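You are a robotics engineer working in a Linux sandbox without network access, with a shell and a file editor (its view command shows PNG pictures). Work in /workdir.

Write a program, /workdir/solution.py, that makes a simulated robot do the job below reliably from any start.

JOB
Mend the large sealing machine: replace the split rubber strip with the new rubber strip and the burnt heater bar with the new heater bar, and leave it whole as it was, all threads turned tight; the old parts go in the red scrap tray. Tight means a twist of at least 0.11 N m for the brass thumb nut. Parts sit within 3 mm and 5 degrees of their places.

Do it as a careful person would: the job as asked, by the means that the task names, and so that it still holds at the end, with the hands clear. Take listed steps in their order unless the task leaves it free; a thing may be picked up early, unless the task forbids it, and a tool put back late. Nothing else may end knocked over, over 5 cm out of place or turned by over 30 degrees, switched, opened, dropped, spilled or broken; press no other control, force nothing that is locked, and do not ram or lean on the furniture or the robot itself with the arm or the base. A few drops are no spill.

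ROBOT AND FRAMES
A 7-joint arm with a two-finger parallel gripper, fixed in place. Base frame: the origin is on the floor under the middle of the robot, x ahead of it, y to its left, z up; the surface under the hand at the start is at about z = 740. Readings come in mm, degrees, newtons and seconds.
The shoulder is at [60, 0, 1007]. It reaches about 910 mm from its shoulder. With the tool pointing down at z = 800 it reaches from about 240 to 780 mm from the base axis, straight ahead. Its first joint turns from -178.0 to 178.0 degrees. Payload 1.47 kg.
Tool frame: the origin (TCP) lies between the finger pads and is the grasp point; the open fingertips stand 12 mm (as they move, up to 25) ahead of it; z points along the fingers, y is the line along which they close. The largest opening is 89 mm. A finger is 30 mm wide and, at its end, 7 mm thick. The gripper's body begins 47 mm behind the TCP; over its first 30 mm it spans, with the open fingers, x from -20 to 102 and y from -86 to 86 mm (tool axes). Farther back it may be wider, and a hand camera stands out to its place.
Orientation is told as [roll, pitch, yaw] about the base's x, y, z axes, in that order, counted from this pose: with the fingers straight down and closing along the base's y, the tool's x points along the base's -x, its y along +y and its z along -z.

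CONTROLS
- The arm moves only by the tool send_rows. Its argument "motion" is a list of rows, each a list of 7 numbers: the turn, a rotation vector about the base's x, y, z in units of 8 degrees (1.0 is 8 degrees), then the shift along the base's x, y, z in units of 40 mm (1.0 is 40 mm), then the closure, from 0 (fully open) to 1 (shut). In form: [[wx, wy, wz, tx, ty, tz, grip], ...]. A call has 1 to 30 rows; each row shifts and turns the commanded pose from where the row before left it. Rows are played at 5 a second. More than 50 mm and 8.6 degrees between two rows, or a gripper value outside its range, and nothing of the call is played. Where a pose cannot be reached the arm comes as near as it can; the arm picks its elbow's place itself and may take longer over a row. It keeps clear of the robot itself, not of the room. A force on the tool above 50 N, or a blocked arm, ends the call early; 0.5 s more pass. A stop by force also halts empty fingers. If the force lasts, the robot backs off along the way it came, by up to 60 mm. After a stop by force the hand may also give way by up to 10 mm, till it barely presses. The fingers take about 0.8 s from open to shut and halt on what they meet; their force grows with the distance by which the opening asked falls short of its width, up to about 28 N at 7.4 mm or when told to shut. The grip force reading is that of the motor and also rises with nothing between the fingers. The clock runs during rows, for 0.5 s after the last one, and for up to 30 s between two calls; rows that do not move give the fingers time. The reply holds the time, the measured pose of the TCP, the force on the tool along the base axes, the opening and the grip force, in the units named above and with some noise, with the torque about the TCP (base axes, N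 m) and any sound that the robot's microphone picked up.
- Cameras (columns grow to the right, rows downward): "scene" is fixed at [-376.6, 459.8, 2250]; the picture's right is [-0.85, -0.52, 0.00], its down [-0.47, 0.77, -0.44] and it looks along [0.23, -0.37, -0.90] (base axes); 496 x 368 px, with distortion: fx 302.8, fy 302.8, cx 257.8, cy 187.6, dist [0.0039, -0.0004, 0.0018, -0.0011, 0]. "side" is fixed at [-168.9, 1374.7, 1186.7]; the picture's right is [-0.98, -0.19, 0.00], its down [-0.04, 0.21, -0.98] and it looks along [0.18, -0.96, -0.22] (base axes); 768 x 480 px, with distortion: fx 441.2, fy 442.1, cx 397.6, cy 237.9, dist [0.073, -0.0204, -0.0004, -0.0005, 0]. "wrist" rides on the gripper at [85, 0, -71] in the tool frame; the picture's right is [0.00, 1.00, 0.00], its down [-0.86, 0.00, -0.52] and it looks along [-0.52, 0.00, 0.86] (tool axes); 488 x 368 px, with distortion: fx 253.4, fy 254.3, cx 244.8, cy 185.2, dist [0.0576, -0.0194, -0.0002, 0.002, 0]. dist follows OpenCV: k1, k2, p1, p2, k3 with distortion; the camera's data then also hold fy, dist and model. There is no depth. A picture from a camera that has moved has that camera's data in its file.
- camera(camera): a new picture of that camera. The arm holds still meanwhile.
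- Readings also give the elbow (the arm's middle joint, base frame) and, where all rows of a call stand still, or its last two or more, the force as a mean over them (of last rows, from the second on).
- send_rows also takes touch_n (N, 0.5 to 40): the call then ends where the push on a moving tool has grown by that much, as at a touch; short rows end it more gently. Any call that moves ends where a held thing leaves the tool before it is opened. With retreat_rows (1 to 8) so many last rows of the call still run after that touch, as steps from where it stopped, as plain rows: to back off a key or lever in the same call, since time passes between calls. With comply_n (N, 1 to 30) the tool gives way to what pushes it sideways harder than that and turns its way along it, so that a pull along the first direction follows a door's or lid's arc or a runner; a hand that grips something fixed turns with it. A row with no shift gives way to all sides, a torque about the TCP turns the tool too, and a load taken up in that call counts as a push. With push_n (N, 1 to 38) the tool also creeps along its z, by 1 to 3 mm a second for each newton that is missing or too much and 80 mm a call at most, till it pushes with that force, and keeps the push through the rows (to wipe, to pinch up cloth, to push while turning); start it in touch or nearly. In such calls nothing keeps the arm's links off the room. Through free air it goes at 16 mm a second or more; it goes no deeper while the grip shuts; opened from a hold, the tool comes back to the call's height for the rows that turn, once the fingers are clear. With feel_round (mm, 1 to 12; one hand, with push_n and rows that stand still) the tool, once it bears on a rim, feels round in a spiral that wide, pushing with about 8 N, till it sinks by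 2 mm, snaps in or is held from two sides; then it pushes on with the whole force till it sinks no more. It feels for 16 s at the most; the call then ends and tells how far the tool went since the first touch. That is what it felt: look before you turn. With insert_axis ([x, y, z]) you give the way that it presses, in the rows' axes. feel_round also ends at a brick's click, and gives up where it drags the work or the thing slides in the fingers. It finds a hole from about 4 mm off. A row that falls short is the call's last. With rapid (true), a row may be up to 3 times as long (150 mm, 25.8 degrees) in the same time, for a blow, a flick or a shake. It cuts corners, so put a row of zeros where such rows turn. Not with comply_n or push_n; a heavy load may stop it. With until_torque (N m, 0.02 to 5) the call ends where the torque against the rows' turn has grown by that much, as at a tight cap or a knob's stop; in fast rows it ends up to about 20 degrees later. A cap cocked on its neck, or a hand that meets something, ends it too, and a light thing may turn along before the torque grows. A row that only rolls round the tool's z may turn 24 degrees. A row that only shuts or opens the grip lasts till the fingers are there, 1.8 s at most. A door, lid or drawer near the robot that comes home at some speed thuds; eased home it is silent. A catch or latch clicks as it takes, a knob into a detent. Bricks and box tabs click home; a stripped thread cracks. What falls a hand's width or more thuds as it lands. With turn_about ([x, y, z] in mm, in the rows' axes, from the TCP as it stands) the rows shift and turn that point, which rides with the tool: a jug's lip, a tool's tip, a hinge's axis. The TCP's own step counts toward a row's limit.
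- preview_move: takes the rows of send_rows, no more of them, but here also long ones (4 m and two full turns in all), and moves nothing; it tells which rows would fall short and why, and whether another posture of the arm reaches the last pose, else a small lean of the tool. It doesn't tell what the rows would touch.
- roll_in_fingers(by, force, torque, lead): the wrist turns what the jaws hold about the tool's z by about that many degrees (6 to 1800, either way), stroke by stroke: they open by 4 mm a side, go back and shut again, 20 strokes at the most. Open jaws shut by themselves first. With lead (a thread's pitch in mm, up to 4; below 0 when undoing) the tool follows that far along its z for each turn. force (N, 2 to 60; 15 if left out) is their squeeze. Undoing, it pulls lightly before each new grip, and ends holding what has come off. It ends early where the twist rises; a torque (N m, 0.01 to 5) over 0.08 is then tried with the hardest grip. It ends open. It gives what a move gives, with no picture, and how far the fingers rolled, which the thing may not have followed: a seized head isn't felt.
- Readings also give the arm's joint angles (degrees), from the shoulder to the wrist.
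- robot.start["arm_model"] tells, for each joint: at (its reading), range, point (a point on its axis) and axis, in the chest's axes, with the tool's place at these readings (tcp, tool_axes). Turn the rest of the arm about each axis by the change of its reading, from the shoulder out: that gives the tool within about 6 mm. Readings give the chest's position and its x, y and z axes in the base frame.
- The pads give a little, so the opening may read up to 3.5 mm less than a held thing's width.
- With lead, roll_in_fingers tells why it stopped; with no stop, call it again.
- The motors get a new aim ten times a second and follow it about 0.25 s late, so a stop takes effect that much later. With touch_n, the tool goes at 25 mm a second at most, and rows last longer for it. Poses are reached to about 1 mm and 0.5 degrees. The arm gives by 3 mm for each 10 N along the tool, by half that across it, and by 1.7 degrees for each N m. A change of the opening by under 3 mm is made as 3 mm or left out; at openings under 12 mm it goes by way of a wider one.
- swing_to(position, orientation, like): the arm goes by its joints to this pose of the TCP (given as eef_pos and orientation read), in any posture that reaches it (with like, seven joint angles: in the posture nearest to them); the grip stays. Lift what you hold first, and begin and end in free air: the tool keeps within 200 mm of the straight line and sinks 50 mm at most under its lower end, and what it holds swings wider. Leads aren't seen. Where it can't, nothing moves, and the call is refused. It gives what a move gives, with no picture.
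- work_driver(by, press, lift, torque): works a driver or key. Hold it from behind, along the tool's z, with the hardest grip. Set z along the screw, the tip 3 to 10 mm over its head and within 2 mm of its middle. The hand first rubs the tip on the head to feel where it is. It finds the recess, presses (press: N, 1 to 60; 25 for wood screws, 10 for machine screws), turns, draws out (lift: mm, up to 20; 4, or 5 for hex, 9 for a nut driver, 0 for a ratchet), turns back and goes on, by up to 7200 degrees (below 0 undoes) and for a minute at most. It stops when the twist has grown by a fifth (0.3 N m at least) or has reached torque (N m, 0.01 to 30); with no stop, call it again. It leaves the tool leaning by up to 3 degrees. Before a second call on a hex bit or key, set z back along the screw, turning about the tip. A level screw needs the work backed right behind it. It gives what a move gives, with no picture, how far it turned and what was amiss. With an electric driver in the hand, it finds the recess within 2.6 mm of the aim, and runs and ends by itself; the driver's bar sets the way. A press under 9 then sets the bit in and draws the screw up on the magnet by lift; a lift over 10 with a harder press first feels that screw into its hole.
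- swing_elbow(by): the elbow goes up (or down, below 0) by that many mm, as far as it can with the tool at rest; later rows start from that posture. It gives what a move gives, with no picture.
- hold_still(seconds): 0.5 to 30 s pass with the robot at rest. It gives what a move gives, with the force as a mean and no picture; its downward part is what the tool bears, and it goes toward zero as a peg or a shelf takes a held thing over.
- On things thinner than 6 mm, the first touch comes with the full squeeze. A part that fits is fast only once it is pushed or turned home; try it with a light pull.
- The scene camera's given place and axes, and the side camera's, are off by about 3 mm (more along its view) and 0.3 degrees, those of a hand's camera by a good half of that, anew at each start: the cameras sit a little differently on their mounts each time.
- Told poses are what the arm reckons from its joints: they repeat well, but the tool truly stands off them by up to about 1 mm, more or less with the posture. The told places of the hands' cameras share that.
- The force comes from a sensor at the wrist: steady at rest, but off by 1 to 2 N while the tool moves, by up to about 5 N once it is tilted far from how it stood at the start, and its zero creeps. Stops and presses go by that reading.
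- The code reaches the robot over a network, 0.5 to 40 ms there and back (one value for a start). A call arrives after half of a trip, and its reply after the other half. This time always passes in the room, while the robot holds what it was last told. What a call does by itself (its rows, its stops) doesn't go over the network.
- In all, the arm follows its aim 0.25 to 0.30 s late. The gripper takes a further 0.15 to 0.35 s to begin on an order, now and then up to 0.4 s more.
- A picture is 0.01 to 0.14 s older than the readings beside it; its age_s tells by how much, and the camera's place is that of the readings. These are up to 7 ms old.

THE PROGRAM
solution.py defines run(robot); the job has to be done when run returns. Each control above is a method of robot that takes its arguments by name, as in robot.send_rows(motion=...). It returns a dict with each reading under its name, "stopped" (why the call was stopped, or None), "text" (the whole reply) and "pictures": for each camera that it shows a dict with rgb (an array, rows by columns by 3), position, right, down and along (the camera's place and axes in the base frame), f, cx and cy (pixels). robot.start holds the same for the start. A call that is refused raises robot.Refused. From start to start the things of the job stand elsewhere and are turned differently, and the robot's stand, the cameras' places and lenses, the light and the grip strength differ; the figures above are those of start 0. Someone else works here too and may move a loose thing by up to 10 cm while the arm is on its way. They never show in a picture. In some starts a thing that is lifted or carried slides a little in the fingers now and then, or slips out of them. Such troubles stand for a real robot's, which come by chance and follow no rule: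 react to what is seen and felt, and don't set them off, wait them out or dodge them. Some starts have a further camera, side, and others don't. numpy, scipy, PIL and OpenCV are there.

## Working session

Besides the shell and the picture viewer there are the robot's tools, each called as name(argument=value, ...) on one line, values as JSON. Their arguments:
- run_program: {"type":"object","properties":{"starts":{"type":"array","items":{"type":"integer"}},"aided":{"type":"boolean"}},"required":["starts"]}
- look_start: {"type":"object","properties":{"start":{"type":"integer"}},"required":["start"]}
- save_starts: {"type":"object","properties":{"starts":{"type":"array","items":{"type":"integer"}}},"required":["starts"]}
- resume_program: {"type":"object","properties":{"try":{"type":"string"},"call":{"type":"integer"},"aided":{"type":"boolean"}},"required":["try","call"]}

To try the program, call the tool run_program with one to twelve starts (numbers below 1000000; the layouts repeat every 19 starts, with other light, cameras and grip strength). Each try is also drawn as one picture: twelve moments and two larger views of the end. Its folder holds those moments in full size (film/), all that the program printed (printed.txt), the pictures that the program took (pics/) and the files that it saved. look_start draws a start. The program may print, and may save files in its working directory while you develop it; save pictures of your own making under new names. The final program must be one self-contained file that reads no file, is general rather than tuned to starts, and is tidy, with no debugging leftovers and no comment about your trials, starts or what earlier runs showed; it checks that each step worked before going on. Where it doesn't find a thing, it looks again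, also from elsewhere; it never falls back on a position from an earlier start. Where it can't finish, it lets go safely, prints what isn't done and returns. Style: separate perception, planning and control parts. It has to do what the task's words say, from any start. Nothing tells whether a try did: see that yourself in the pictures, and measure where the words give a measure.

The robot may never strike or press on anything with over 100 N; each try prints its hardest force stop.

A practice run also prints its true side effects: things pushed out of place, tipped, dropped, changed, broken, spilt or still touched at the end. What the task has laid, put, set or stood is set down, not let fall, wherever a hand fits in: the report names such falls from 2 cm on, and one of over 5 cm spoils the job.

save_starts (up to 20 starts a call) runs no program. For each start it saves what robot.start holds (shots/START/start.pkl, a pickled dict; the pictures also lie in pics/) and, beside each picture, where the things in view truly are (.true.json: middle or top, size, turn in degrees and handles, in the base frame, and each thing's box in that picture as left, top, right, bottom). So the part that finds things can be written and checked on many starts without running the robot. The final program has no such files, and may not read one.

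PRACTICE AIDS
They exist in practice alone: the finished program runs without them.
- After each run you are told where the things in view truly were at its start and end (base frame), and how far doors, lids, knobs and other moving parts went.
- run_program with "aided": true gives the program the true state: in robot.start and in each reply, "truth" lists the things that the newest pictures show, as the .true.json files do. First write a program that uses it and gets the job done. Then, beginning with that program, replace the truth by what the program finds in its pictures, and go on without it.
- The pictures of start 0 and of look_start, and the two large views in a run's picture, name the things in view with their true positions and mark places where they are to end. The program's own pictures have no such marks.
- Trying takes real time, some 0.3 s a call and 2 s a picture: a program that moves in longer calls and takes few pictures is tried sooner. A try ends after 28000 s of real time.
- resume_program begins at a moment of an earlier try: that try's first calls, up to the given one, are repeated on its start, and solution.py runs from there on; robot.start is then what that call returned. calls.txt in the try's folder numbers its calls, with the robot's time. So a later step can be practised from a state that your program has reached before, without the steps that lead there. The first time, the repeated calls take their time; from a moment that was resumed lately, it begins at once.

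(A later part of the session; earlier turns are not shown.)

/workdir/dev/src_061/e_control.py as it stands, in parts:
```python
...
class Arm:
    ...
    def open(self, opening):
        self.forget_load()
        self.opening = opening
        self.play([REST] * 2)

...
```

```bash
cd /workdir && cat src/a_head.py src/b_things.py
```

```text
"""Mends the large sealing machine: a new rubber strip, a new heater bar, the old ones scrapped.

All lengths are in mm and all angles in degrees, in the base frame unless told otherwise.
"""
from contextlib import suppress
from dataclasses import dataclass, field, replace
from functools import partial
from itertools import product

import cv2
import numpy as np
from scipy.spatial.transform import Rotation

# ---------------------------------------------------------------- geometry

UP = np.array([0.0, 0.0, 1.0])
STILL = np.zeros(3)
DOWNWARD = np.diag([-1.0, 1.0, -1.0])
SHOULDER = np.array([60.0, 0.0, 1007.0])
TABLE = 740.0
FULL_OPENING = 88.8
FINGERTIP = 25.0
ENDS = (1, -1)


def unit(yaw):
    return np.array([np.cos(np.radians(yaw)), np.sin(np.radians(yaw)), 0.0])


def at(point, z):
    return np.array([point[0], point[1], z], float)


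def heading(vector):
    return np.degrees(np.arctan2(vector[1], vector[0]))


def azimuth(point):
    return heading(point - SHOULDER)


def span(a, b):
    """Horizontal distance."""
    return np.hypot(a[0] - b[0], a[1] - b[1])


def wrap(angle, period=360.0):
    return (angle + period / 2) % period - period / 2


def turn(vector):
    return Rotation.from_rotvec(vector, degrees=True).as_matrix()


def tip_length(opening):
    """How far the fingertips stand ahead of the TCP."""
    return np.interp(opening, [0, 12, 20, 30, 40, 60, 88.8], [24.2, 24.9, 25.2, 24.8, 24.1, 21.0, 12.2])


@dataclass(frozen=True)
class Pose:
    """A frame. A thing's frame lies on its underside: u runs along it, v across it and w up."""

    origin: np.ndarray
    axes: np.ndarray

    @staticmethod
    def flat(origin, yaw):
        return Pose(np.array(origin, float), turn(UP * yaw))

    @property
    def yaw(self):
        return heading(self.axes[:, 0])

    @property
    def tilt(self):
        return np.degrees(np.arccos(np.clip(self.axes[2, 2], -1, 1)))

    def point(self, u, v=0.0, w=0.0):
        return self.origin + self.axes @ np.array([u, v, w])

    def place(self, points):
        return points @ self.axes.T + self.origin

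    def local(self, points):
        return (points - self.origin) @ self.axes

    def moved(self, u=0.0, v=0.0, w=0.0, roll=0.0, pitch=0.0, yaw=0.0):
        """Shifted and turned in its own axes."""
        return Pose(self.point(u, v, w), self.axes @ turn([roll, pitch, yaw]))

    def shifted(self, vector):
        return Pose(self.origin + vector, self.axes)

    def raised(self, by):
        return self.shifted(UP * by)

    def at_height(self, z):
        return Pose(at(self.origin, z), self.axes)

    def within(self, frame):
        return Pose(frame.local(self.origin), frame.axes.T @ self.axes)

    def carried(self, frame):
        return Pose(frame.place(self.origin), frame.axes @ self.axes)

    def gap(self, other, length):
        """The larger horizontal distance between the ends of a thing that long in the two poses."""
        return max(span(self.point(u), other.point(u)) for u in (-length / 2, length / 2))


ORIGIN = Pose(STILL, np.eye(3))


# ---------------------------------------------------------------- the things

# The machine's frame lies midway between the studs; its v points to the open lid.
MACHINE_LENGTH, MACHINE_V, HINGE_V = 306.0, (-23.0, 183.0), 80.0
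DECK = 24.0
RING_V = (42.0, 118.0)
RING_SIZE, RING_POCKET = (219.7, 30.0, 10.0), (220.6, 30.5)
GROOVE_V, GROOVE_FLOOR = 160.0, 20.0
RECESS_FLOOR = 21.0
STUD_U, STUD_TOP, NUT_TOP = 122.0, 36.0, 43.0

STRIP_SIZE = (210.0, 10.8, 14.0)
CROWN_RADIUS, FOOT_RADIUS = 3.3, 1.2
BAR_SIZE = (266.0, 13.8, 13.0)
BODY_LENGTH, TAB_HEIGHT = 210.0, 3.0
NUT_SIZE, NUT_HEAD, NUT_COLLAR, NUT_PITCH = (20.6, 20.6, 18.0), 11.0, 11.0, 0.7
HEAD_MIDDLE = NUT_SIZE[2] - NUT_HEAD / 2
TRAY_SIZE, TRAY_BASE, TRAY_FLOOR = (307.5, 107.5, 22.0), (304.0, 104.0), 4.0

# The solid parts of the machine and the tray, as boxes: u and v of the middle, then length, width and height.
RING_BOXES = (*((0, v + side, 220, 7, 34) for v in RING_V for side in (11.5, -11.5)),
              *((u, v, 7, 30, 34) for v in RING_V for u in (106.5, -106.5)))
MACHINE_BOXES = ((0, HINGE_V, 306, 206, DECK), *RING_BOXES, *((u, 0, 4, 4, STUD_TOP) for u in (STUD_U, -STUD_U)),
                 *((u, HINGE_V, 66, 10, 40) for u in (108, -108)), *((u, HINGE_V, 4, 190, 36) for u in (148, -148)))
SEAT_BOXES = ((0, GROOVE_V, 212, 11, DECK), (0, 0, 268, 15, DECK))
TRAY_BOXES = ((0, 0, 304, 104, TRAY_FLOOR), *((0, v, 308, 5, 22) for v in (51.5, -51.5)),
              *((u, 0, 5, 108, 22) for u in (151.5, -151.5)))

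# Bounds on light, red and yellow, in tones relative to the table's wood.
BLACK_RUBBER = ((-1.6, -0.22, -0.37), (-0.4, -0.1, -0.17))
GREY_RUBBER = ((-0.6, -0.16, -0.26), (-0.08, -0.085, -0.14))
BRIGHT_METAL = ((-0.1, -0.2, -0.33), (0.75, -0.03, 0.1))
BURNT_METAL = ((-1.7, -0.12, -0.25), (-0.35, 0.16, -0.03))
BRASS = ((-1.0, 0.0, 0.55), (0.3, 0.14, 1.0))
BURNT_BRASS = ((-1.5, 0.02, 0.22), (0.1, 0.22, 0.6))
FEET = (0, 1, -1, 2)


@dataclass(frozen=True)
class Outline:
    """A convex solid whose silhouette shows as a fall of one tone from inside to outside."""

    corners: np.ndarray
    tone: str
    sign: float = 1.0
    where: object = None


@dataclass(frozen=True)
class Shape:
    """How a thing is known: by its outlines, and from afar by patches of colour at one height.

    foot tells where its underside points: 0 down, 1 or -1 along v or against it, 2 up.
    paint and tab_paint are the least and the most light, red and yellow that a long thing shows on any side.
    least_share is how much of the outlines, along the thing and across it, a view has to bear out.
    """

    size: tuple
    outlines: tuple
    patches: tuple
    patch_height: float
    symmetry: float = 180.0
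    foot: int = 0
    paint: tuple = None
    tab_paint: tuple = None
    least_share: tuple = (0.42, 0.4)


def block(u, v, w):
    return np.array([[a, b, c] for a in u for b in v for c in w], float)


def box(size, margin=0.0):
    length, width, height = size
    return block((-length / 2 - margin, length / 2 + margin), (-width / 2 - margin, width / 2 + margin),
                 (-margin, height + margin))


def rectangle(size, v, w):
    return block((-size[0] / 2, size[0] / 2), (v - size[1] / 2, v + size[1] / 2), (w,))


def both_ends(colour, u0, u1, v0, v1):
    return (colour, u0, u1, v0, v1), (colour, -u1, -u0, v0, v1)


def both_sides(colour, u0, u1, v0, v1):
    return (colour, u0, u1, v0, v1), (colour, u0, u1, -v1, -v0)


def circles(diameter, heights, step):
    return np.array([diameter / 2 * unit(a) + UP * w for a in range(0, 360, step) for w in heights])


def nut_rims(step):
    diameter, _, height = NUT_SIZE
    return np.vstack([circles(NUT_COLLAR, (0,), step), circles(diameter, (height - NUT_HEAD, height), step)])


def nut_outline(u, top, where=None):
    """The knurled head, without the collar under it."""
    return Outline(circles(NUT_SIZE[0], (top - NUT_HEAD, top), 10) + (u, 0, 0), "yellow", 1, where)


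def machine_shape(with_nuts):
    outlines = [Outline(np.vstack([rectangle(RING_SIZE, v, DECK + RING_SIZE[2]), rectangle(RING_POCKET, v, DECK)]),
                        "light", -1, lambda p, v=v: (abs(p[:, 0]) < 95) | (abs(p[:, 1] - v) < 7))
                for v in RING_V]
    if with_nuts:
        top = DECK + NUT_SIZE[2]
        outlines += [nut_outline(u, top, lambda p: p[:, 2] > top - 8) for u in (STUD_U, -STUD_U)]
    patches = (("dark", -100, 100, 27, 57), ("dark", -100, 100, 103, 133), ("white", -60, 60, 62, 74),
               ("white", -100, 100, 139, 150), *both_ends("white", 118, 143, 25, 65),
               *both_ends("white", 118, 143, 100, 175), *both_ends("not white", 112, 132, -6, 6))
    return Shape((MACHINE_LENGTH, MACHINE_V[1] - MACHINE_V[0], DECK), tuple(outlines), patches, DECK + 4, 360.0)


def rolled(corners, size, foot):
    """A long thing's points and its size when it lies with its underside that way."""
    length, width, height = size
    size = (length, height, width) if foot % 2 else size
    return (corners - UP * height / 2) @ turn([-90 * foot, 0, 0]) + UP * size[2] / 2, size


def strip_shape(colour, paint, foot):
    length, width, height = STRIP_SIZE
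    profile = [(side * (width / 2 - r + r * np.cos(a)), height / 2 + top * (height / 2 - r + r * np.sin(a)))
               for top, r in ((1, CROWN_RADIUS), (-1, FOOT_RADIUS)) for side in (1, -1)
               for a in np.linspace(0, np.pi / 2, 5)]
    body = np.array([[u, v, w] for u in (-length / 2, length / 2) for v, w in profile])
    corners, size = rolled(body, STRIP_SIZE, foot)
    patches = (*both_ends(colour, 0, 60, -3, 3), *both_ends(colour, 60, 102, -3, 3),
               *both_sides("not " + colour, -95, 95, 13, 19), *both_ends("not " + colour, 112, 126, -4, 4),
               *both_ends("not brass", 110, 130, -4, 4))
    return Shape(size, (Outline(corners, "glow", -1),), patches, height / 2, foot=foot, paint=paint)


def bar_shape(paint, tab_paint, foot):
    length, width, height = BAR_SIZE
    half = BODY_LENGTH / 2
    tab, size = rolled(block((half, length / 2), (-width / 2, width / 2), (0, TAB_HEIGHT)), BAR_SIZE, foot)
    outlines = (Outline(rectangle((BODY_LENGTH, size[1]), 0, size[2]), "blue"),
                *(Outline(tab * (end, 1, 1), "yellow", 1, lambda p: abs(p[:, 0]) > half + 6) for end in ENDS))
    patches = (*both_ends("brass", 112, 131, -4, 4), *both_ends("not dark", 0, 98, -4, 4),
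               *both_ends("not brass", 0, 95, -4, 4), *both_ends("not brass", 140, 150, -4, 4),
               ("not brass", 110, 134, 13, 19), ("not brass", -134, -110, -19, -13))
    return Shape(size, outlines, patches, height / 2, foot=foot, paint=paint, tab_paint=tab_paint)


def tray_shape():
    length, width, height = TRAY_SIZE
    outline = Outline(np.vstack([rectangle(TRAY_SIZE, 0, height - 1), rectangle(TRAY_BASE, 0, 1)]), "red", 1,
                      lambda p: (abs(p[:, 0]) < length / 2 - 18) | (abs(p[:, 1]) < width / 2 - 18))
    patches = (*both_ends("red", 0, 110, -50, 50), *both_ends("red", 110, 150, -45, 45),
               *both_sides("not red", -140, 140, 62, 72), *both_ends("not red", 162, 172, -45, 45))
    return Shape(TRAY_SIZE, (outline,), patches, height / 2)


def nut_shape():
    patches = (("brass", -6, 6, -6, 6), *both_ends("not brass", 19, 25, -10, 10),
               *both_sides("not brass", -10, 10, 19, 25))
    return Shape(NUT_SIZE, (nut_outline(0, NUT_SIZE[2]),), patches, 13.0, 3.0, least_share=(0.66, 0.6))


MACHINE, WHOLE_MACHINE = machine_shape(False), machine_shape(True)
NEW_STRIP = tuple(strip_shape("dark", BLACK_RUBBER, foot) for foot in FEET)
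OLD_STRIP = tuple(strip_shape("grey", GREY_RUBBER, foot) for foot in FEET)
NEW_BAR = tuple(bar_shape(BRIGHT_METAL, BRASS, foot) for foot in FEET)
OLD_BAR = tuple(bar_shape(BURNT_METAL, BURNT_BRASS, foot) for foot in FEET)
TRAY, NUT = tray_shape(), nut_shape()
NUT_RIMS = nut_rims(20)
```

```bash
cd /workdir && python - <<'E'
from PIL import Image
import os
ns=[403,408,411,421,424,428,436,440,446,449,458,461]
im=Image.new('RGB',(488*4,368*3))
for i,n in enumerate(ns):
    im.paste(Image.open(f'runs/066_start201/pics/{n}_wrist.png'),(488*(i%4),368*(i//4)))
im.save('dev/a.png')
E
sed -n 400,465p runs/066_start201/calls.txt | cut -c1-200
```

```text
400 863.7 s send_rows
401 863.8 s camera
402 865.3 s send_rows
403 866.2 s send_rows
404 867.2 s send_rows
405 869.3 s send_rows
406 870.6 s send_rows
407 871.8 s send_rows
408 876.9 s send_rows
409 877.8 s send_rows
410 877.8 s camera
411 883.8 s send_rows
412 884.7 s send_rows
413 884.7 s camera
414 891.8 s send_rows
415 898.3 s send_rows
416 900.2 s send_rows
417 901.3 s send_rows
418 904.0 s send_rows
```

View /workdir/dev/a.png

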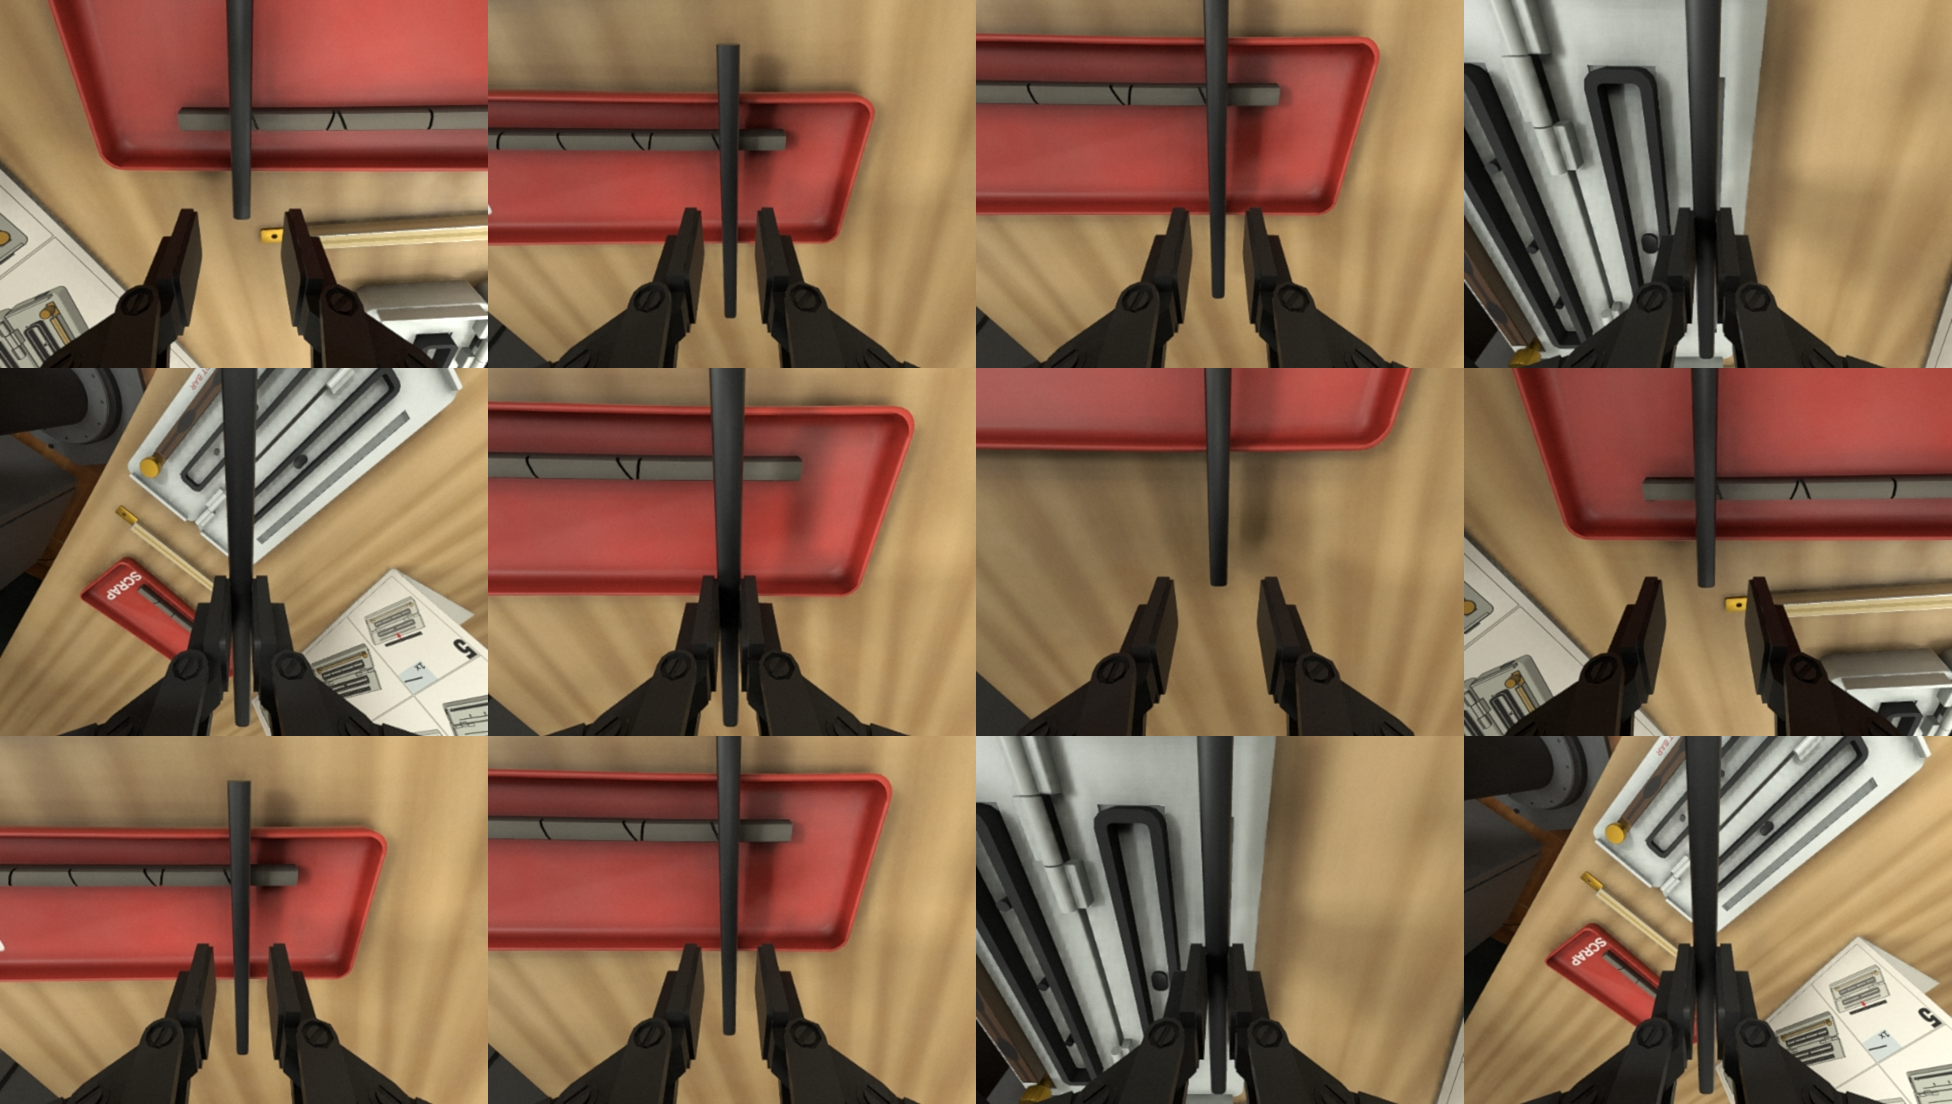

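```bash
cd /workdir && sed -n 1,300p src/c_perception.py
```

```text
# ---------------------------------------------------------------- perception

WOOD_CHROMA = (0.16, 0.33)
MOUNT_DOUBT = np.array([2.0, 2.0, 2.5, 0.2, 0.2, 0.2])
MAP_CELL = 2.0
STIRRED, MOVED = 2.5, 5.0

# A long thing's lit top shows better than its sides, which makes it seem that much higher.
LIT_TOP = 2.0

# How far a guessed pose may be off: along u, v and w, then about them.
RESTING = (5.0, 5.0, 0.0, 0.0, 0.0, 3.0)
UNMOVED = (2.0, 2.0, 0.0, 0.0, 0.0, 0.2)
SHIMMED = (5.0, 5.0, 0.0, 0.3, 0.5, 3.0)


def ramp(x, low, high):
    return np.clip((x - low) / (high - low), 0.0, 1.0)


def sample(image, pixels):
    """Bilinear reading of an image at a two-dimensional array of pixel positions."""
    return cv2.remap(image, pixels.astype(np.float32), None, cv2.INTER_LINEAR, borderMode=cv2.BORDER_REPLICATE)


class View:
    """A wrist picture in tones relative to the table's wood, with its camera and the fingers masked.

    mount is the correction of the camera's told pose; all views share it.
    """

    def __init__(self, picture, tool, opening, mount):
        self.picture, self.tool, self.mount = picture, tool, mount
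        self.told = Pose(np.array(picture["position"], float),
                         np.column_stack([picture[k] for k in ("right", "down", "along")]))
        self.rgb = picture["rgb"].astype(np.float32)
        self.clear = np.zeros(self.rgb.shape[:2], np.uint8)
        self.clear[2:-2, 2:-2] = 1
        tip = tip_length(opening)
        for side in (1, -1):
            inner = opening / 2 - 0.5
            pad = block((-16, 16), (side * inner, side * (inner + 8.5)), (tip + 0.5, tip - 30))
            link = block((-19, 19), (side * (inner + 3), side * (inner + 24)), (tip - 42, tip - 60))
            self.hide(tool.place(np.vstack([pad, link])))
        self.hide(tool.place(block((-20, 20), (-90, 90), (tip - 62, tip - 70))))
        self.tones = self.measure_tones()

    @property
    def camera(self):
        return self.told.moved(*self.mount)

    def project(self, points, camera=None):
        """Pixel positions; points far off the optical axis land outside the picture."""
        p = (camera or self.camera).local(points)
        x, y = (np.clip(p[..., i] / np.maximum(p[..., 2], 1.0), -1.5, 1.5) for i in (0, 1))
        k1, k2, p1, p2, k3 = self.picture.get("dist", np.zeros(5))
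        r2 = x * x + y * y
        radial = 1 + r2 * (k1 + r2 * (k2 + r2 * k3))
        x, y = (x * radial + 2 * p1 * x * y + p2 * (r2 + 2 * x * x),
                y * radial + 2 * p2 * x * y + p1 * (r2 + 2 * y * y))
        f = self.picture["f"]
        return np.stack([x * f + self.picture["cx"], y * self.picture.get("fy", f) + self.picture["cy"]], -1)

    def hull(self, corners):
        return cv2.convexHull(self.project(corners).round().astype(np.int32))

    def hide(self, corners):
        """Masks a convex solid that stands in front of the scene."""
        hull = self.hull(corners)
        cv2.fillConvexPoly(self.clear, hull, 0)
        cv2.polylines(self.clear, [hull], True, 0, 7)

    def shows(self, pixels):
        rows, columns = self.clear.shape
        x, y = np.moveaxis(pixels.round().astype(int), -1, 0)
        return self.clear[np.clip(y, 0, rows - 1), np.clip(x, 0, columns - 1)] > 0

    def measure_tones(self):
        log = np.log(cv2.GaussianBlur(self.rgb, (0, 0), 0.6) + 4)
        light, red, yellow = log.mean(2), log[..., 0] - log[..., 1], log[..., 1] - log[..., 2]
        usable = (self.clear > 0) & (light > np.log(50))
        wood, level = np.array(WOOD_CHROMA), np.median(light[self.clear > 0])
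        for reach in (0.14, 0.1, 0.07, 0.05):
            alike = usable & (np.hypot(red - wood[0], yellow - wood[1]) < reach)
            if alike.mean() > 0.02:
                wood, level = np.array([np.median(red[alike]), np.median(yellow[alike])]), np.median(light[alike])
        light, red, yellow = (np.float32(t) for t in (light - level, red - wood[0], yellow - wood[1]))
        return {"light": light, "red": red, "yellow": yellow,
                "glow": light + (2 * red + yellow) / 3, "blue": light - (red + 2 * yellow) / 3}

    def colours(self):
        """How far each pixel belongs to each class of colour, from 0 to 1."""
        light, red, yellow = (self.tones[k] for k in ("light", "red", "yellow"))
        neutral = ramp(-red - yellow, 0.12, 0.28)
        scarlet = ramp(red, 0.25, 0.45) * ramp(-yellow, -0.1, 0.05)
        return {"dark": ramp(-light, 0.25, 0.6) * (1 - scarlet),
                "white": neutral * ramp(light, -0.2, 0.15),
                "grey": ramp(0.1 - red - yellow, 0.2, 0.35) * ramp(-light, -0.15, 0.05),
                "red": scarlet,
                "brass": ramp(yellow, 0.18, 0.45) * ramp(-red, -0.28, -0.18)}


def search(shape, views, z, centre, radius, allowed=None):
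    """Rough poses of a shape whose frame lies at height z, the likeliest first, from its colour patches."""
    names = sorted({patch[0].split()[-1] for patch in shape.patches})
    margin = int(max(max(map(abs, patch[1:])) for patch in shape.patches) / MAP_CELL) + 1
    inner = int(radius / MAP_CELL)
    half = inner + int(1.3 * margin) + 1
    steps = np.arange(-half, half + 1) * MAP_CELL
    x, y = np.meshgrid(steps + centre[0], steps + centre[1])
    ground = np.stack([x, y, np.full_like(x, z + shape.patch_height)], -1)
    sums, weights = np.zeros(x.shape + (len(names),), np.float32), np.zeros(x.shape, np.float32)
    for view in views:
        pixels = view.project(ground)
        rays = view.camera.origin - ground
        weight = np.float32(view.shows(pixels) * (rays[..., 2] / np.linalg.norm(rays, axis=-1)) ** 6)
        colours = view.colours()
        sums += np.stack([sample(colours[name], pixels) for name in names], -1) * weight[..., None]
        weights += weight
    layers = [np.where(weights > 1e-3, sums[..., i] / (weights + 1e-9), 0.3).astype(np.float32)
              for i in range(len(names))]

    window = np.arange(half - inner, half + inner + 1)
    du, dv = np.meshgrid(steps[window], steps[window])
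    found = []
    for yaw in np.arange(0.0, shape.symmetry, 3.0):
        spin = cv2.getRotationMatrix2D((half, half), yaw, 1.0)
        tables = {name: cv2.integral(cv2.warpAffine(layer, spin, layer.shape), sdepth=cv2.CV_32F)
                  for name, layer in zip(names, layers)}
        score = np.float32(np.hypot(du, dv) <= radius)
        for colour, *bounds in shape.patches:
            u0, u1, v0, v1 = (int(round(b / MAP_CELL)) + extra for b, extra in zip(bounds, (0, 1, 0, 1)))
            left, right, top, bottom = (slice(window[0] + k, window[-1] + k + 1) for k in (u0, u1, v0, v1))
            table = tables[colour.split()[-1]]
            share = (table[bottom, right] - table[top, right] - table[bottom, left] + table[top, left])
            share /= (u1 - u0) * (v1 - v0)
            score *= np.clip(1 - share if colour.startswith("not") else share, 0.02, 1.0)
        for _ in range(4):
            row, column = np.unravel_index(score.argmax(), score.shape)
            origin = at(centre, z) + du[row, column] * unit(yaw) + dv[row, column] * unit(yaw + 90)
            found.append((score[row, column], Pose.flat(origin, yaw)))
            score[max(row - 8, 0):row + 9, max(column - 20, 0):column + 21] = 0

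    best = []
    for score, pose in sorted(found, key=lambda item: -item[0]):
        if (score > 0.004 and len(best) < 4 and (allowed is None or allowed(pose))
                and all(span(pose.origin, other.origin) > 20 for _, other in best)):
            best.append((score, pose))
    return best


@dataclass
class Edges:
    """Points of an outline, in the thing's frame, and where one view shows them."""

    view: View
    points: np.ndarray
    normals: np.ndarray
    targets: np.ndarray
    found: np.ndarray
    across: np.ndarray

    def misses(self, pose, camera=None):
        return ((self.targets - self.view.project(pose.place(self.points), camera)) * self.normals).sum(1)


def silhouette(outline, pose, eye):
    """Points along an outline's silhouette, seen from above, and its anticlockwise direction there."""
    rays = pose.place(outline.corners) - eye
    flat = rays[:, :2] / np.maximum(-rays[:, 2:], 1.0)
    ring = outline.corners[cv2.convexHull(np.float32(flat * 1000), returnPoints=False)[:, 0]]
    points, directions = [], []
    for a, b in zip(ring, np.roll(ring, -1, 0)):
        length = np.linalg.norm(b - a)
        count = int(np.ceil(length / (1.0 if length < 40 else 3.0)))
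        points += [a + (b - a) * (i + 0.5) / count for i in range(count)]
        directions += [(b - a) / max(length, 1e-9)] * count
    points, directions = np.array(points), np.array(directions)
    keep = slice(None) if outline.where is None else outline.where(points)
    return points[keep], directions[keep]


def find_edges(view, outline, pose, reach):
    """Looks for the outline's edge within reach pixels of where the pose puts it."""
    points, directions = silhouette(outline, pose, view.camera.origin)
    pixels = view.project(pose.place(points))
    tangents = view.project(pose.place(points + 0.2 * directions)) - pixels
    tangents /= np.linalg.norm(tangents, axis=1, keepdims=True) + 1e-9
    normals = np.column_stack([-tangents[:, 1], tangents[:, 0]])
    seen = view.shows(pixels + 3 * normals) & view.shows(pixels - 3 * normals)
    if not seen.any():
        return None
    points, directions, pixels, tangents, normals = (a[seen] for a in (points, directions, pixels, tangents, normals))

    def profile(image, centres, offsets):
        spots = centres[:, None] + offsets[None, :, None] * normals[:, None]
        return sum(sample(image, spots + k * tangents[:, None]) for k in (-0.7, 0.0, 0.7)) / 3

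    offsets = np.arange(-reach - 1, reach + 1.1, 0.5)
    tone = outline.sign * profile(view.tones[outline.tone], pixels, offsets)
    fall, offsets = tone[:, :-4] - tone[:, 4:], offsets[2:-2]
    fall *= view.shows(pixels[:, None] + offsets[None, :, None] * normals[:, None])
    best = (fall * np.exp(-0.5 * (offsets / reach) ** 2)).argmax(1)
    found = (fall[np.arange(len(best)), best] > 0.08) & (best > 0) & (best < len(offsets) - 1)
    targets = pixels + offsets[best, None] * normals

    offsets = np.arange(-2.5, 2.6, 0.5)
    colour = profile(view.rgb, targets, offsets)
    step = colour[:, 8] - colour[:, 2]
    slope = np.maximum(((colour[:, 2:] - colour[:, :-2]) * step[:, None]).sum(2), 0.0)
    slope = np.maximum(slope - 0.5 * slope.max(1, keepdims=True), 0.0)
    targets += ((slope * offsets[1:-1]).sum(1) / (slope.sum(1) + 1e-9))[:, None] * normals
    return Edges(view, points, normals, targets, found, abs(directions[:, 0]) < 0.7)


@dataclass
class Fit:
    """A fitted pose, the shares of the edges along and across the thing that bear it out, and its misfit."""

    shape: Shape
    pose: Pose
    along: float = 0.0
    across: float = 0.0
    misfit: float = np.inf

    @property
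    def good(self):
        return self.along > self.shape.least_share[0] and self.across > self.shape.least_share[1]


def fit(shape, views, guess, doubt, reach=10.0, calibrate=False):
    """Fits a shape's outlines to the views' edges, starting from a guess with the given doubts.

    With calibrate, the views' shared camera correction is fitted as well.
    """
    mount = views[0].mount
    doubt = np.concatenate([doubt, MOUNT_DOUBT if calibrate else np.zeros(6)])
    free = np.flatnonzero(doubt)
    state = np.concatenate([np.zeros(6), mount])

    def residuals(s):
        pose, cameras = guess.moved(*s[:6]), {view: view.told.moved(*s[6:]) for view in views}
        return np.concatenate([e.misses(pose, cameras[e.view]) for e in edges])

    for width in np.geomspace(reach, 2.0, 5):
        edges = [find_edges(view, outline, guess.moved(*state[:6]), width)
                 for view in views for outline in shape.outlines]
        edges = [e for e in edges if e]
        if not edges:
            return Fit(shape, guess)
        found = np.concatenate([e.found for e in edges])
        misses = residuals(state)
        slopes = np.column_stack([(misses - residuals(state + 0.01 * np.eye(12)[i])) / 0.01 for i in free])
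        change = np.zeros(len(free))
        for scale in np.geomspace(width, width / 5, 6):
            weights = found / (1 + ((misses - slopes @ change) / scale) ** 2) ** 2
            change = np.linalg.solve(slopes.T @ (slopes * weights[:, None]) + np.diag(doubt[free] ** -2.0),
                                     slopes.T @ (misses * weights) - state[free] / doubt[free] ** 2)
        state[free] += change
        mount[:] = state[6:]
        misses = misses - slopes @ change
    misses = np.where(found, np.minimum(abs(misses), 1.5), 1.5)
    across = np.concatenate([e.across for e in edges])
    agrees = misses < 1.0
    misfit = sum(weight * np.mean(misses[part] ** 2) for part, weight in ((~across, 1), (across, 2)) if part.any())
    return Fit(shape, guess.moved(*state[:6]), agrees[~across].sum() / max((~across).sum(), 10),
               agrees[across].mean() if across.sum() > 5 else 1.0, misfit)


def recognise(shapes, views, guess, doubt):
    """The best fit among the ways in which a thing may lie."""
    return min((fit(shape, views, guess, doubt) for shape in shapes), key=lambda found: (not found.good, found.misfit))


def relief(solids, margin):
    """The heights of the solids, grown by a margin, as a function of points."""
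    corner, heights = SHOULDER[:2] - 1000, np.full((2000, 2000), TABLE, np.float32)
    for pose, size in sorted(solids, key=lambda solid: solid[0].origin[2] + solid[1][2]):
        outline = pose.place(rectangle(np.add(size, 2 * margin), 0, 0))[:, :2] - corner
        cv2.fillConvexPoly(heights, cv2.convexHull(np.int32(outline.round())), pose.origin[2] + size[2])
    return lambda points: sample(heights, points[..., :2] - corner)


def along(lines, offsets):
    """Points on lines, each of which is a pair of its middle and its direction."""
    return lines[:, :1] + np.asarray(offsets, float)[:, None] * lines[:, 1:]


class Tracer:
    """Finds a long thing at any height, slope and roll, by its paint in views from several sides.

    Its paint counts for less on the decoys: solids at known places that may look like it.
    """

    RADIUS, UNSEEN = 6.5, 0.3
    TONE_STEP = np.float32([0.15, 0.04, 0.06])

    def __init__(self, shape, views, solids, decoys):
```

```bash
cd /workdir && cat src/d_planning.py | sed -n 1,140p; sed -n 300,521p src/c_perception.py | grep -n "def " ; cat dev/lib0.py | head -60; ls runs/066_start201; cat runs/066_start201/pics/424_wrist.json
```

```text
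# ---------------------------------------------------------------- planning

WRIST_BACK, WRIST_ASIDE, LONGEST_STRETCH = 247.0, 76.0, 641.0
WRIST_RANGE = 160.0
CAMERA_AHEAD, CAMERA_BACK = 85.0, 71.0
CARRY_LEVEL, HOVER = TABLE + 52.0, 44.0
TIP_ROLL, MOST_PITCH = 61.5, 65.0
RIGHTING_U, NUT_PLAY, NUT_BITE, ON_RIMS = 123.0, 5.0, 4.5, 61.5
STROKE = 280.0
FINGER_PROFILE = ((0, 0), (3.5, 0), (7, 0), (10, 7.5), (12.5, 7.5))
ANY_OFFSET, GRIP_DEPTH = (0, 25, 50, 70, 88), 7.5


def hand(position, yaw, lean=STILL):
    return Pose(np.array(position, float), turn(lean) @ turn(UP * yaw) @ DOWNWARD)


def lean_of(tool):
    axis = np.cross(-UP, tool.axes[:, 2])
    sine = np.linalg.norm(axis)
    return axis * np.degrees(np.arctan2(sine, -tool.axes[2, 2])) / max(sine, 1e-9)


def yaw_of(tool):
    """The tool's yaw, counted so that the wrist never passes its stop between two such values."""
    facing = azimuth(tool.origin)
    return facing - (facing - heading(-turn(-lean_of(tool)) @ tool.axes[:, 0])) % 360


def mid_yaw(point):
    """The yaw at which the wrist is in the middle of its range."""
    return azimuth(point) - 180


def wrist_turn(tool):
    return abs(yaw_of(tool) - mid_yaw(tool.origin))


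def stretch(tool):
    """The distance from the shoulder to the wrist."""
    flange = tool.point(0, 0, -WRIST_BACK) - SHOULDER
    aside = flange - tool.axes[:, 2] * (flange @ tool.axes[:, 2])
    return np.linalg.norm(flange - WRIST_ASIDE * aside / np.linalg.norm(aside))


def feasible(tool):
    return stretch(tool) <= LONGEST_STRETCH and wrist_turn(tool) <= WRIST_RANGE


def viewpoint(position, yaw):
    """An upright hand as near to that position and yaw as the arm allows."""
    middle = mid_yaw(position)
    tool = hand(position, middle + np.clip(wrap(yaw - middle), -WRIST_RANGE, WRIST_RANGE))
    while stretch(tool) > LONGEST_STRETCH:
        tool = tool.shifted(2 * unit(middle))
    return tool


def square_yaws(pose, point):
    """The four yaws square to a thing, the easiest for the wrist first."""
    middle = mid_yaw(point)
    return sorted((middle + wrap(pose.yaw + k - middle) for k in range(0, 360, 90)), key=lambda yaw: abs(yaw - middle))


def screwing_yaws(machine, point, way):
    """The wrist's first and last yaw for turning a nut, anticlockwise for way 1; the one at which the nut is
    free of its thread is square to the machine."""
    middle = mid_yaw(point)
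    square = max(yaw for yaw in square_yaws(machine, point) if yaw < middle + WRIST_RANGE - 8)
    return (middle - STROKE / 2, square)[::way]


def survey_poses(radius, azimuths):
    return [hand(at(SHOULDER + radius * unit(a), TABLE + 340), a - 90) for a in azimuths]


def overview(centre, height, side=1):
    """A hand that shows the surroundings of a point, looking across the way from the robot to it."""
    yaw = azimuth(centre) - 90 * side
    return viewpoint(centre - 40 * unit(azimuth(centre)) + 50 * unit(yaw) + UP * height, yaw)


def end_views(thing, tool):
    """Hands that show the profile of a long thing's ends, the nearer turn first."""
    reach = thing.shape.size[0] / 2 - 15
    hands = [viewpoint(thing.pose.point(end * reach, 0, 66), thing.pose.yaw + 90 - 90 * end) for end in (1, -1)]
    return sorted(hands, key=lambda other: abs(yaw_of(other) - yaw_of(tool)))


def side_views(pose, height, tool):
    """Hands that show a whole long thing from either side, with the camera that high; the nearer turn first."""
    centre = at(pose.origin, TABLE + DECK + height - CAMERA_BACK)
    hands = [viewpoint(centre + (CAMERA_AHEAD - 0.3 * height) * unit(yaw), yaw)
             for yaw in (pose.yaw + 90, pose.yaw - 90)]
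    return sorted(hands, key=lambda other: abs(yaw_of(other) - yaw_of(tool)))


def grip_views(thing, grip):
    """Hands turned as for a grip: with the camera straight over the thing's end, and over the grip itself."""
    side = np.sign(grip.axes[:, 0] @ thing.pose.axes[:, 0])
    over_end = thing.pose.point(side * (thing.shape.size[0] / 2 - CAMERA_AHEAD + 8))
    return [viewpoint(at(over_end, max(over_end[2], thing.pose.origin[2]) + 75), yaw_of(grip)), grip.raised(HOVER)]


def hand_on(pose, side, offset, rise):
    """The hand across a long thing, its camera towards the given end and its TCP that far over the underside."""
    return Pose(pose.point(side * offset, 0, rise), pose.axes @ np.diag([side, -side, -1.0]))


def grip_on(thing, side, offset, depth):
    """A grip with the fingertips that far below the thing's top, leaning only as far as reach demands."""
    middle = thing.pose.moved(w=thing.shape.size[2] - depth)
    for lean in sorted(range(-20, 21), key=abs):
        grip = hand_on(middle.moved(roll=lean), side, offset, FINGERTIP)
        if feasible(grip) and feasible(grip.raised(55)):
            return grip
    return None


def clearance(points, solids):
    """How near the points come to the nearest of the solids, each a box with a pose and a size."""
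    def gap(pose, size):
        u, v, w = pose.local(points).T
        return np.max([abs(u) - size[0] / 2, abs(v) - size[1] / 2, w - size[2]], 0).min()
    return min(gap(*solid) for solid in solids)


def room(tool, opening, solids):
    """The clearance of the fingers at that opening."""
    points = [[x, side * (opening / 2 + y), FINGERTIP - z]
              for x in range(-15, 16, 3) for side in (1, -1) for y, z in FINGER_PROFILE]
    return clearance(tool.place(np.array(points)), solids)


def snags_beside(grip, opening):
    """Solids that stand for whatever the fingers have met on their way to a grip."""
    return [(Pose.flat(grip.point(0, side * (opening / 2 + 8), FINGERTIP), grip.yaw), (20, 3, 9)) for side in ENDS]

1:    def __init__(self, shape, views, solids, decoys):
6:    def map_of(self, view, decoys):
19:    def lay(self, lines):
29:    def rest(self, lines):
38:    def evidence(self, lines, view, body_map, tab_map):
43:        def edge(inside, outside):
57:    def score(self, lines):
61:    def find(self, guess, reach, rounds, rng):
66:    def climb(self, guess, reach, spread, rng):
97:    def __init__(self, views, guess, machine, decoys):
102:    def read(self, view, decoys):
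118:    def placed(points, centres, axes):
121:    def misses(self, points):
130:    def unevenness(self, centres, axes):
138:    def misfit(self, centres, axes):
144:    def find(self, rng):
182:    def expect(self, pose, shape=None, rough=False):
186:    def spot(self, views, level, centre, radius, allowed):
195:    def follow(self, view):
211:def hides_tray(thing, view):
218:def calibrate(views, guess):
import numpy as np, pickle
from scipy.spatial.transform import Rotation as Rot
R0=np.diag([-1.,1,-1])
def rmat(o): return Rot.from_euler('xyz',o,degrees=True).as_matrix()@R0
class A:
    def __init__(s,robot):
        s.r=robot; s.last=robot.start; s.g=1-robot.start['width']/88.8 if robot.start['width']<88 else 0; s.n=0
    @property
    def p(s): return np.array(s.last['eef_pos'],float)
    @property
    def R(s): return rmat(s.last['orientation'])
    def show(s,tag=''):
        l=s.last
        print(tag,'t',l['clock'],'p',l['eef_pos'],'o',l['orientation'],'F',l['wrist_force'],'T',l['ft_torque'],'w',l['width'],'gf',l['grip_force'],'q',l['joint angles'],'stop',l['stopped'],{k:v for k,v in l.items() if k not in('clock','eef_pos','orientation','wrist_force','ft_torque','width','grip_force','joint angles','stopped','text','pictures','elbow','chest position','chest axes','truth','arm_model')})
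    def rows(s,rows,tag='',**k):
        s.last=s.r.send_rows(motion=[[float(x) for x in r] for r in rows],**k); s.show(tag); return s.last
    def go(s,p,o=None,step=40,g=None,tag='go',settle=1,**k):
        if g is not None: s.g=g
        R=s.R if o is None else rmat(o)
        d=np.array(p,float)-s.p
        w=Rot.from_matrix(R@s.R.T).as_rotvec(degrees=True)
        n=max(1,int(np.ceil(max(np.linalg.norm(d)/step,np.linalg.norm(w)/8))))
        rows=[list(w/8/n)+list(d/40/n)+[s.g]]*n+[[0]*6+[s.g]]*settle
        for i in range(0,len(rows),30): 
            s.rows(rows[i:i+30],tag,**k)
            if s.last['stopped']: break
        return s.last
    def grip(s,w,tag='grip'):
        s.g=float(np.clip(1-w/88.8,0,1)); return s.rows([[0]*6+[s.g]]*3,tag)
    def pic(s,name,cam='wrist'):
        r=s.r.camera(camera=cam)
        pickle.dump(r,open(f'{name}.pkl','wb'))
        return r
def truth(r,name):
    return [t for t in r.get('truth',[]) if t['name']==name]
def orient(R):
    return list(Rot.from_matrix(R@R0).as_euler('xyz',degrees=True))
def tool(yaw,tilt=0,roll=0):
    return orient(rmat([0,0,yaw])@Rot.from_euler('yx',[tilt,roll],degrees=True).as_matrix())
def _show(s,tag=''):
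    l=s.last
    ex={k:v for k,v in l.items() if k not in('clock','eef_pos','orientation','wrist_force','ft_torque','width','grip_force','joint angles','stopped','text','pictures','elbow','chest position','chest axes','truth','arm_model',"joints allow a turn about the tool's z of")}
    print(tag,l['clock'],'p',l['eef_pos'],'o',l['orientation'],'F',l['wrist_force'],'T',l['ft_torque'],'w',l['width'],'gf',l['grip_force'],'q',[round(x) for x in l['joint angles']],l['stopped'] or '',ex or '')
A.show=_show
def _swing(s,p,yaw):
    az=np.degrees(np.arctan2(p[1],p[0]-60)); q7=(az-yaw)%360-180
    s.last=s.r.swing_to(position=[float(x) for x in p],orientation=[0,0,float(yaw)],like=[float(az),0,0,100,0,80,float(q7)]); s.show('swing')
A.swing=_swing
def frame(T):
    n=[np.array(t['centre']) for t in truth(T,'brass thumb nut')]
    n.sort(key=lambda p:p[1]); u=n[0]-n[1]; u[2]=0; u/=np.linalg.norm(u)
    yaw=np.degrees(np.arctan2(u[1],u[0])); v=np.array([-u[1],u[0],0]); c=(n[0]+n[1])/2; c[2]=0
    return c,u,v,yaw
def Z(p,z): return np.array([p[0],p[1],z],float)
def _touch(s,dz,n=3,step=2,tag='touch',**k):
    m=int(np.ceil(abs(dz)/step))
    return s.rows([[0,0,0,0,0,dz/m/40,s.g]]*m,tag,touch_n=n,**k)
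A.touch=_touch
def _still(s,tag='still'):
    s.last=s.r.hold_still(seconds=0.6); s.show(tag)
calls.txt
film
film.png
pics
printed.txt
solution.py
{"position": [431.2, 354.8, 1071.8], "right": [0.7699, 0.6381, 0.0053], "down": [0.5429, -0.6594, 0.5201], "along": [0.3354, -0.3975, -0.8541], "f": 253.4, "cx": 244.8, "cy": 185.2, "fy": 254.3, "dist": [0.0576, -0.0194, -0.0002, 0.002, 0], "model": "radial", "age_s": 0.121}
```

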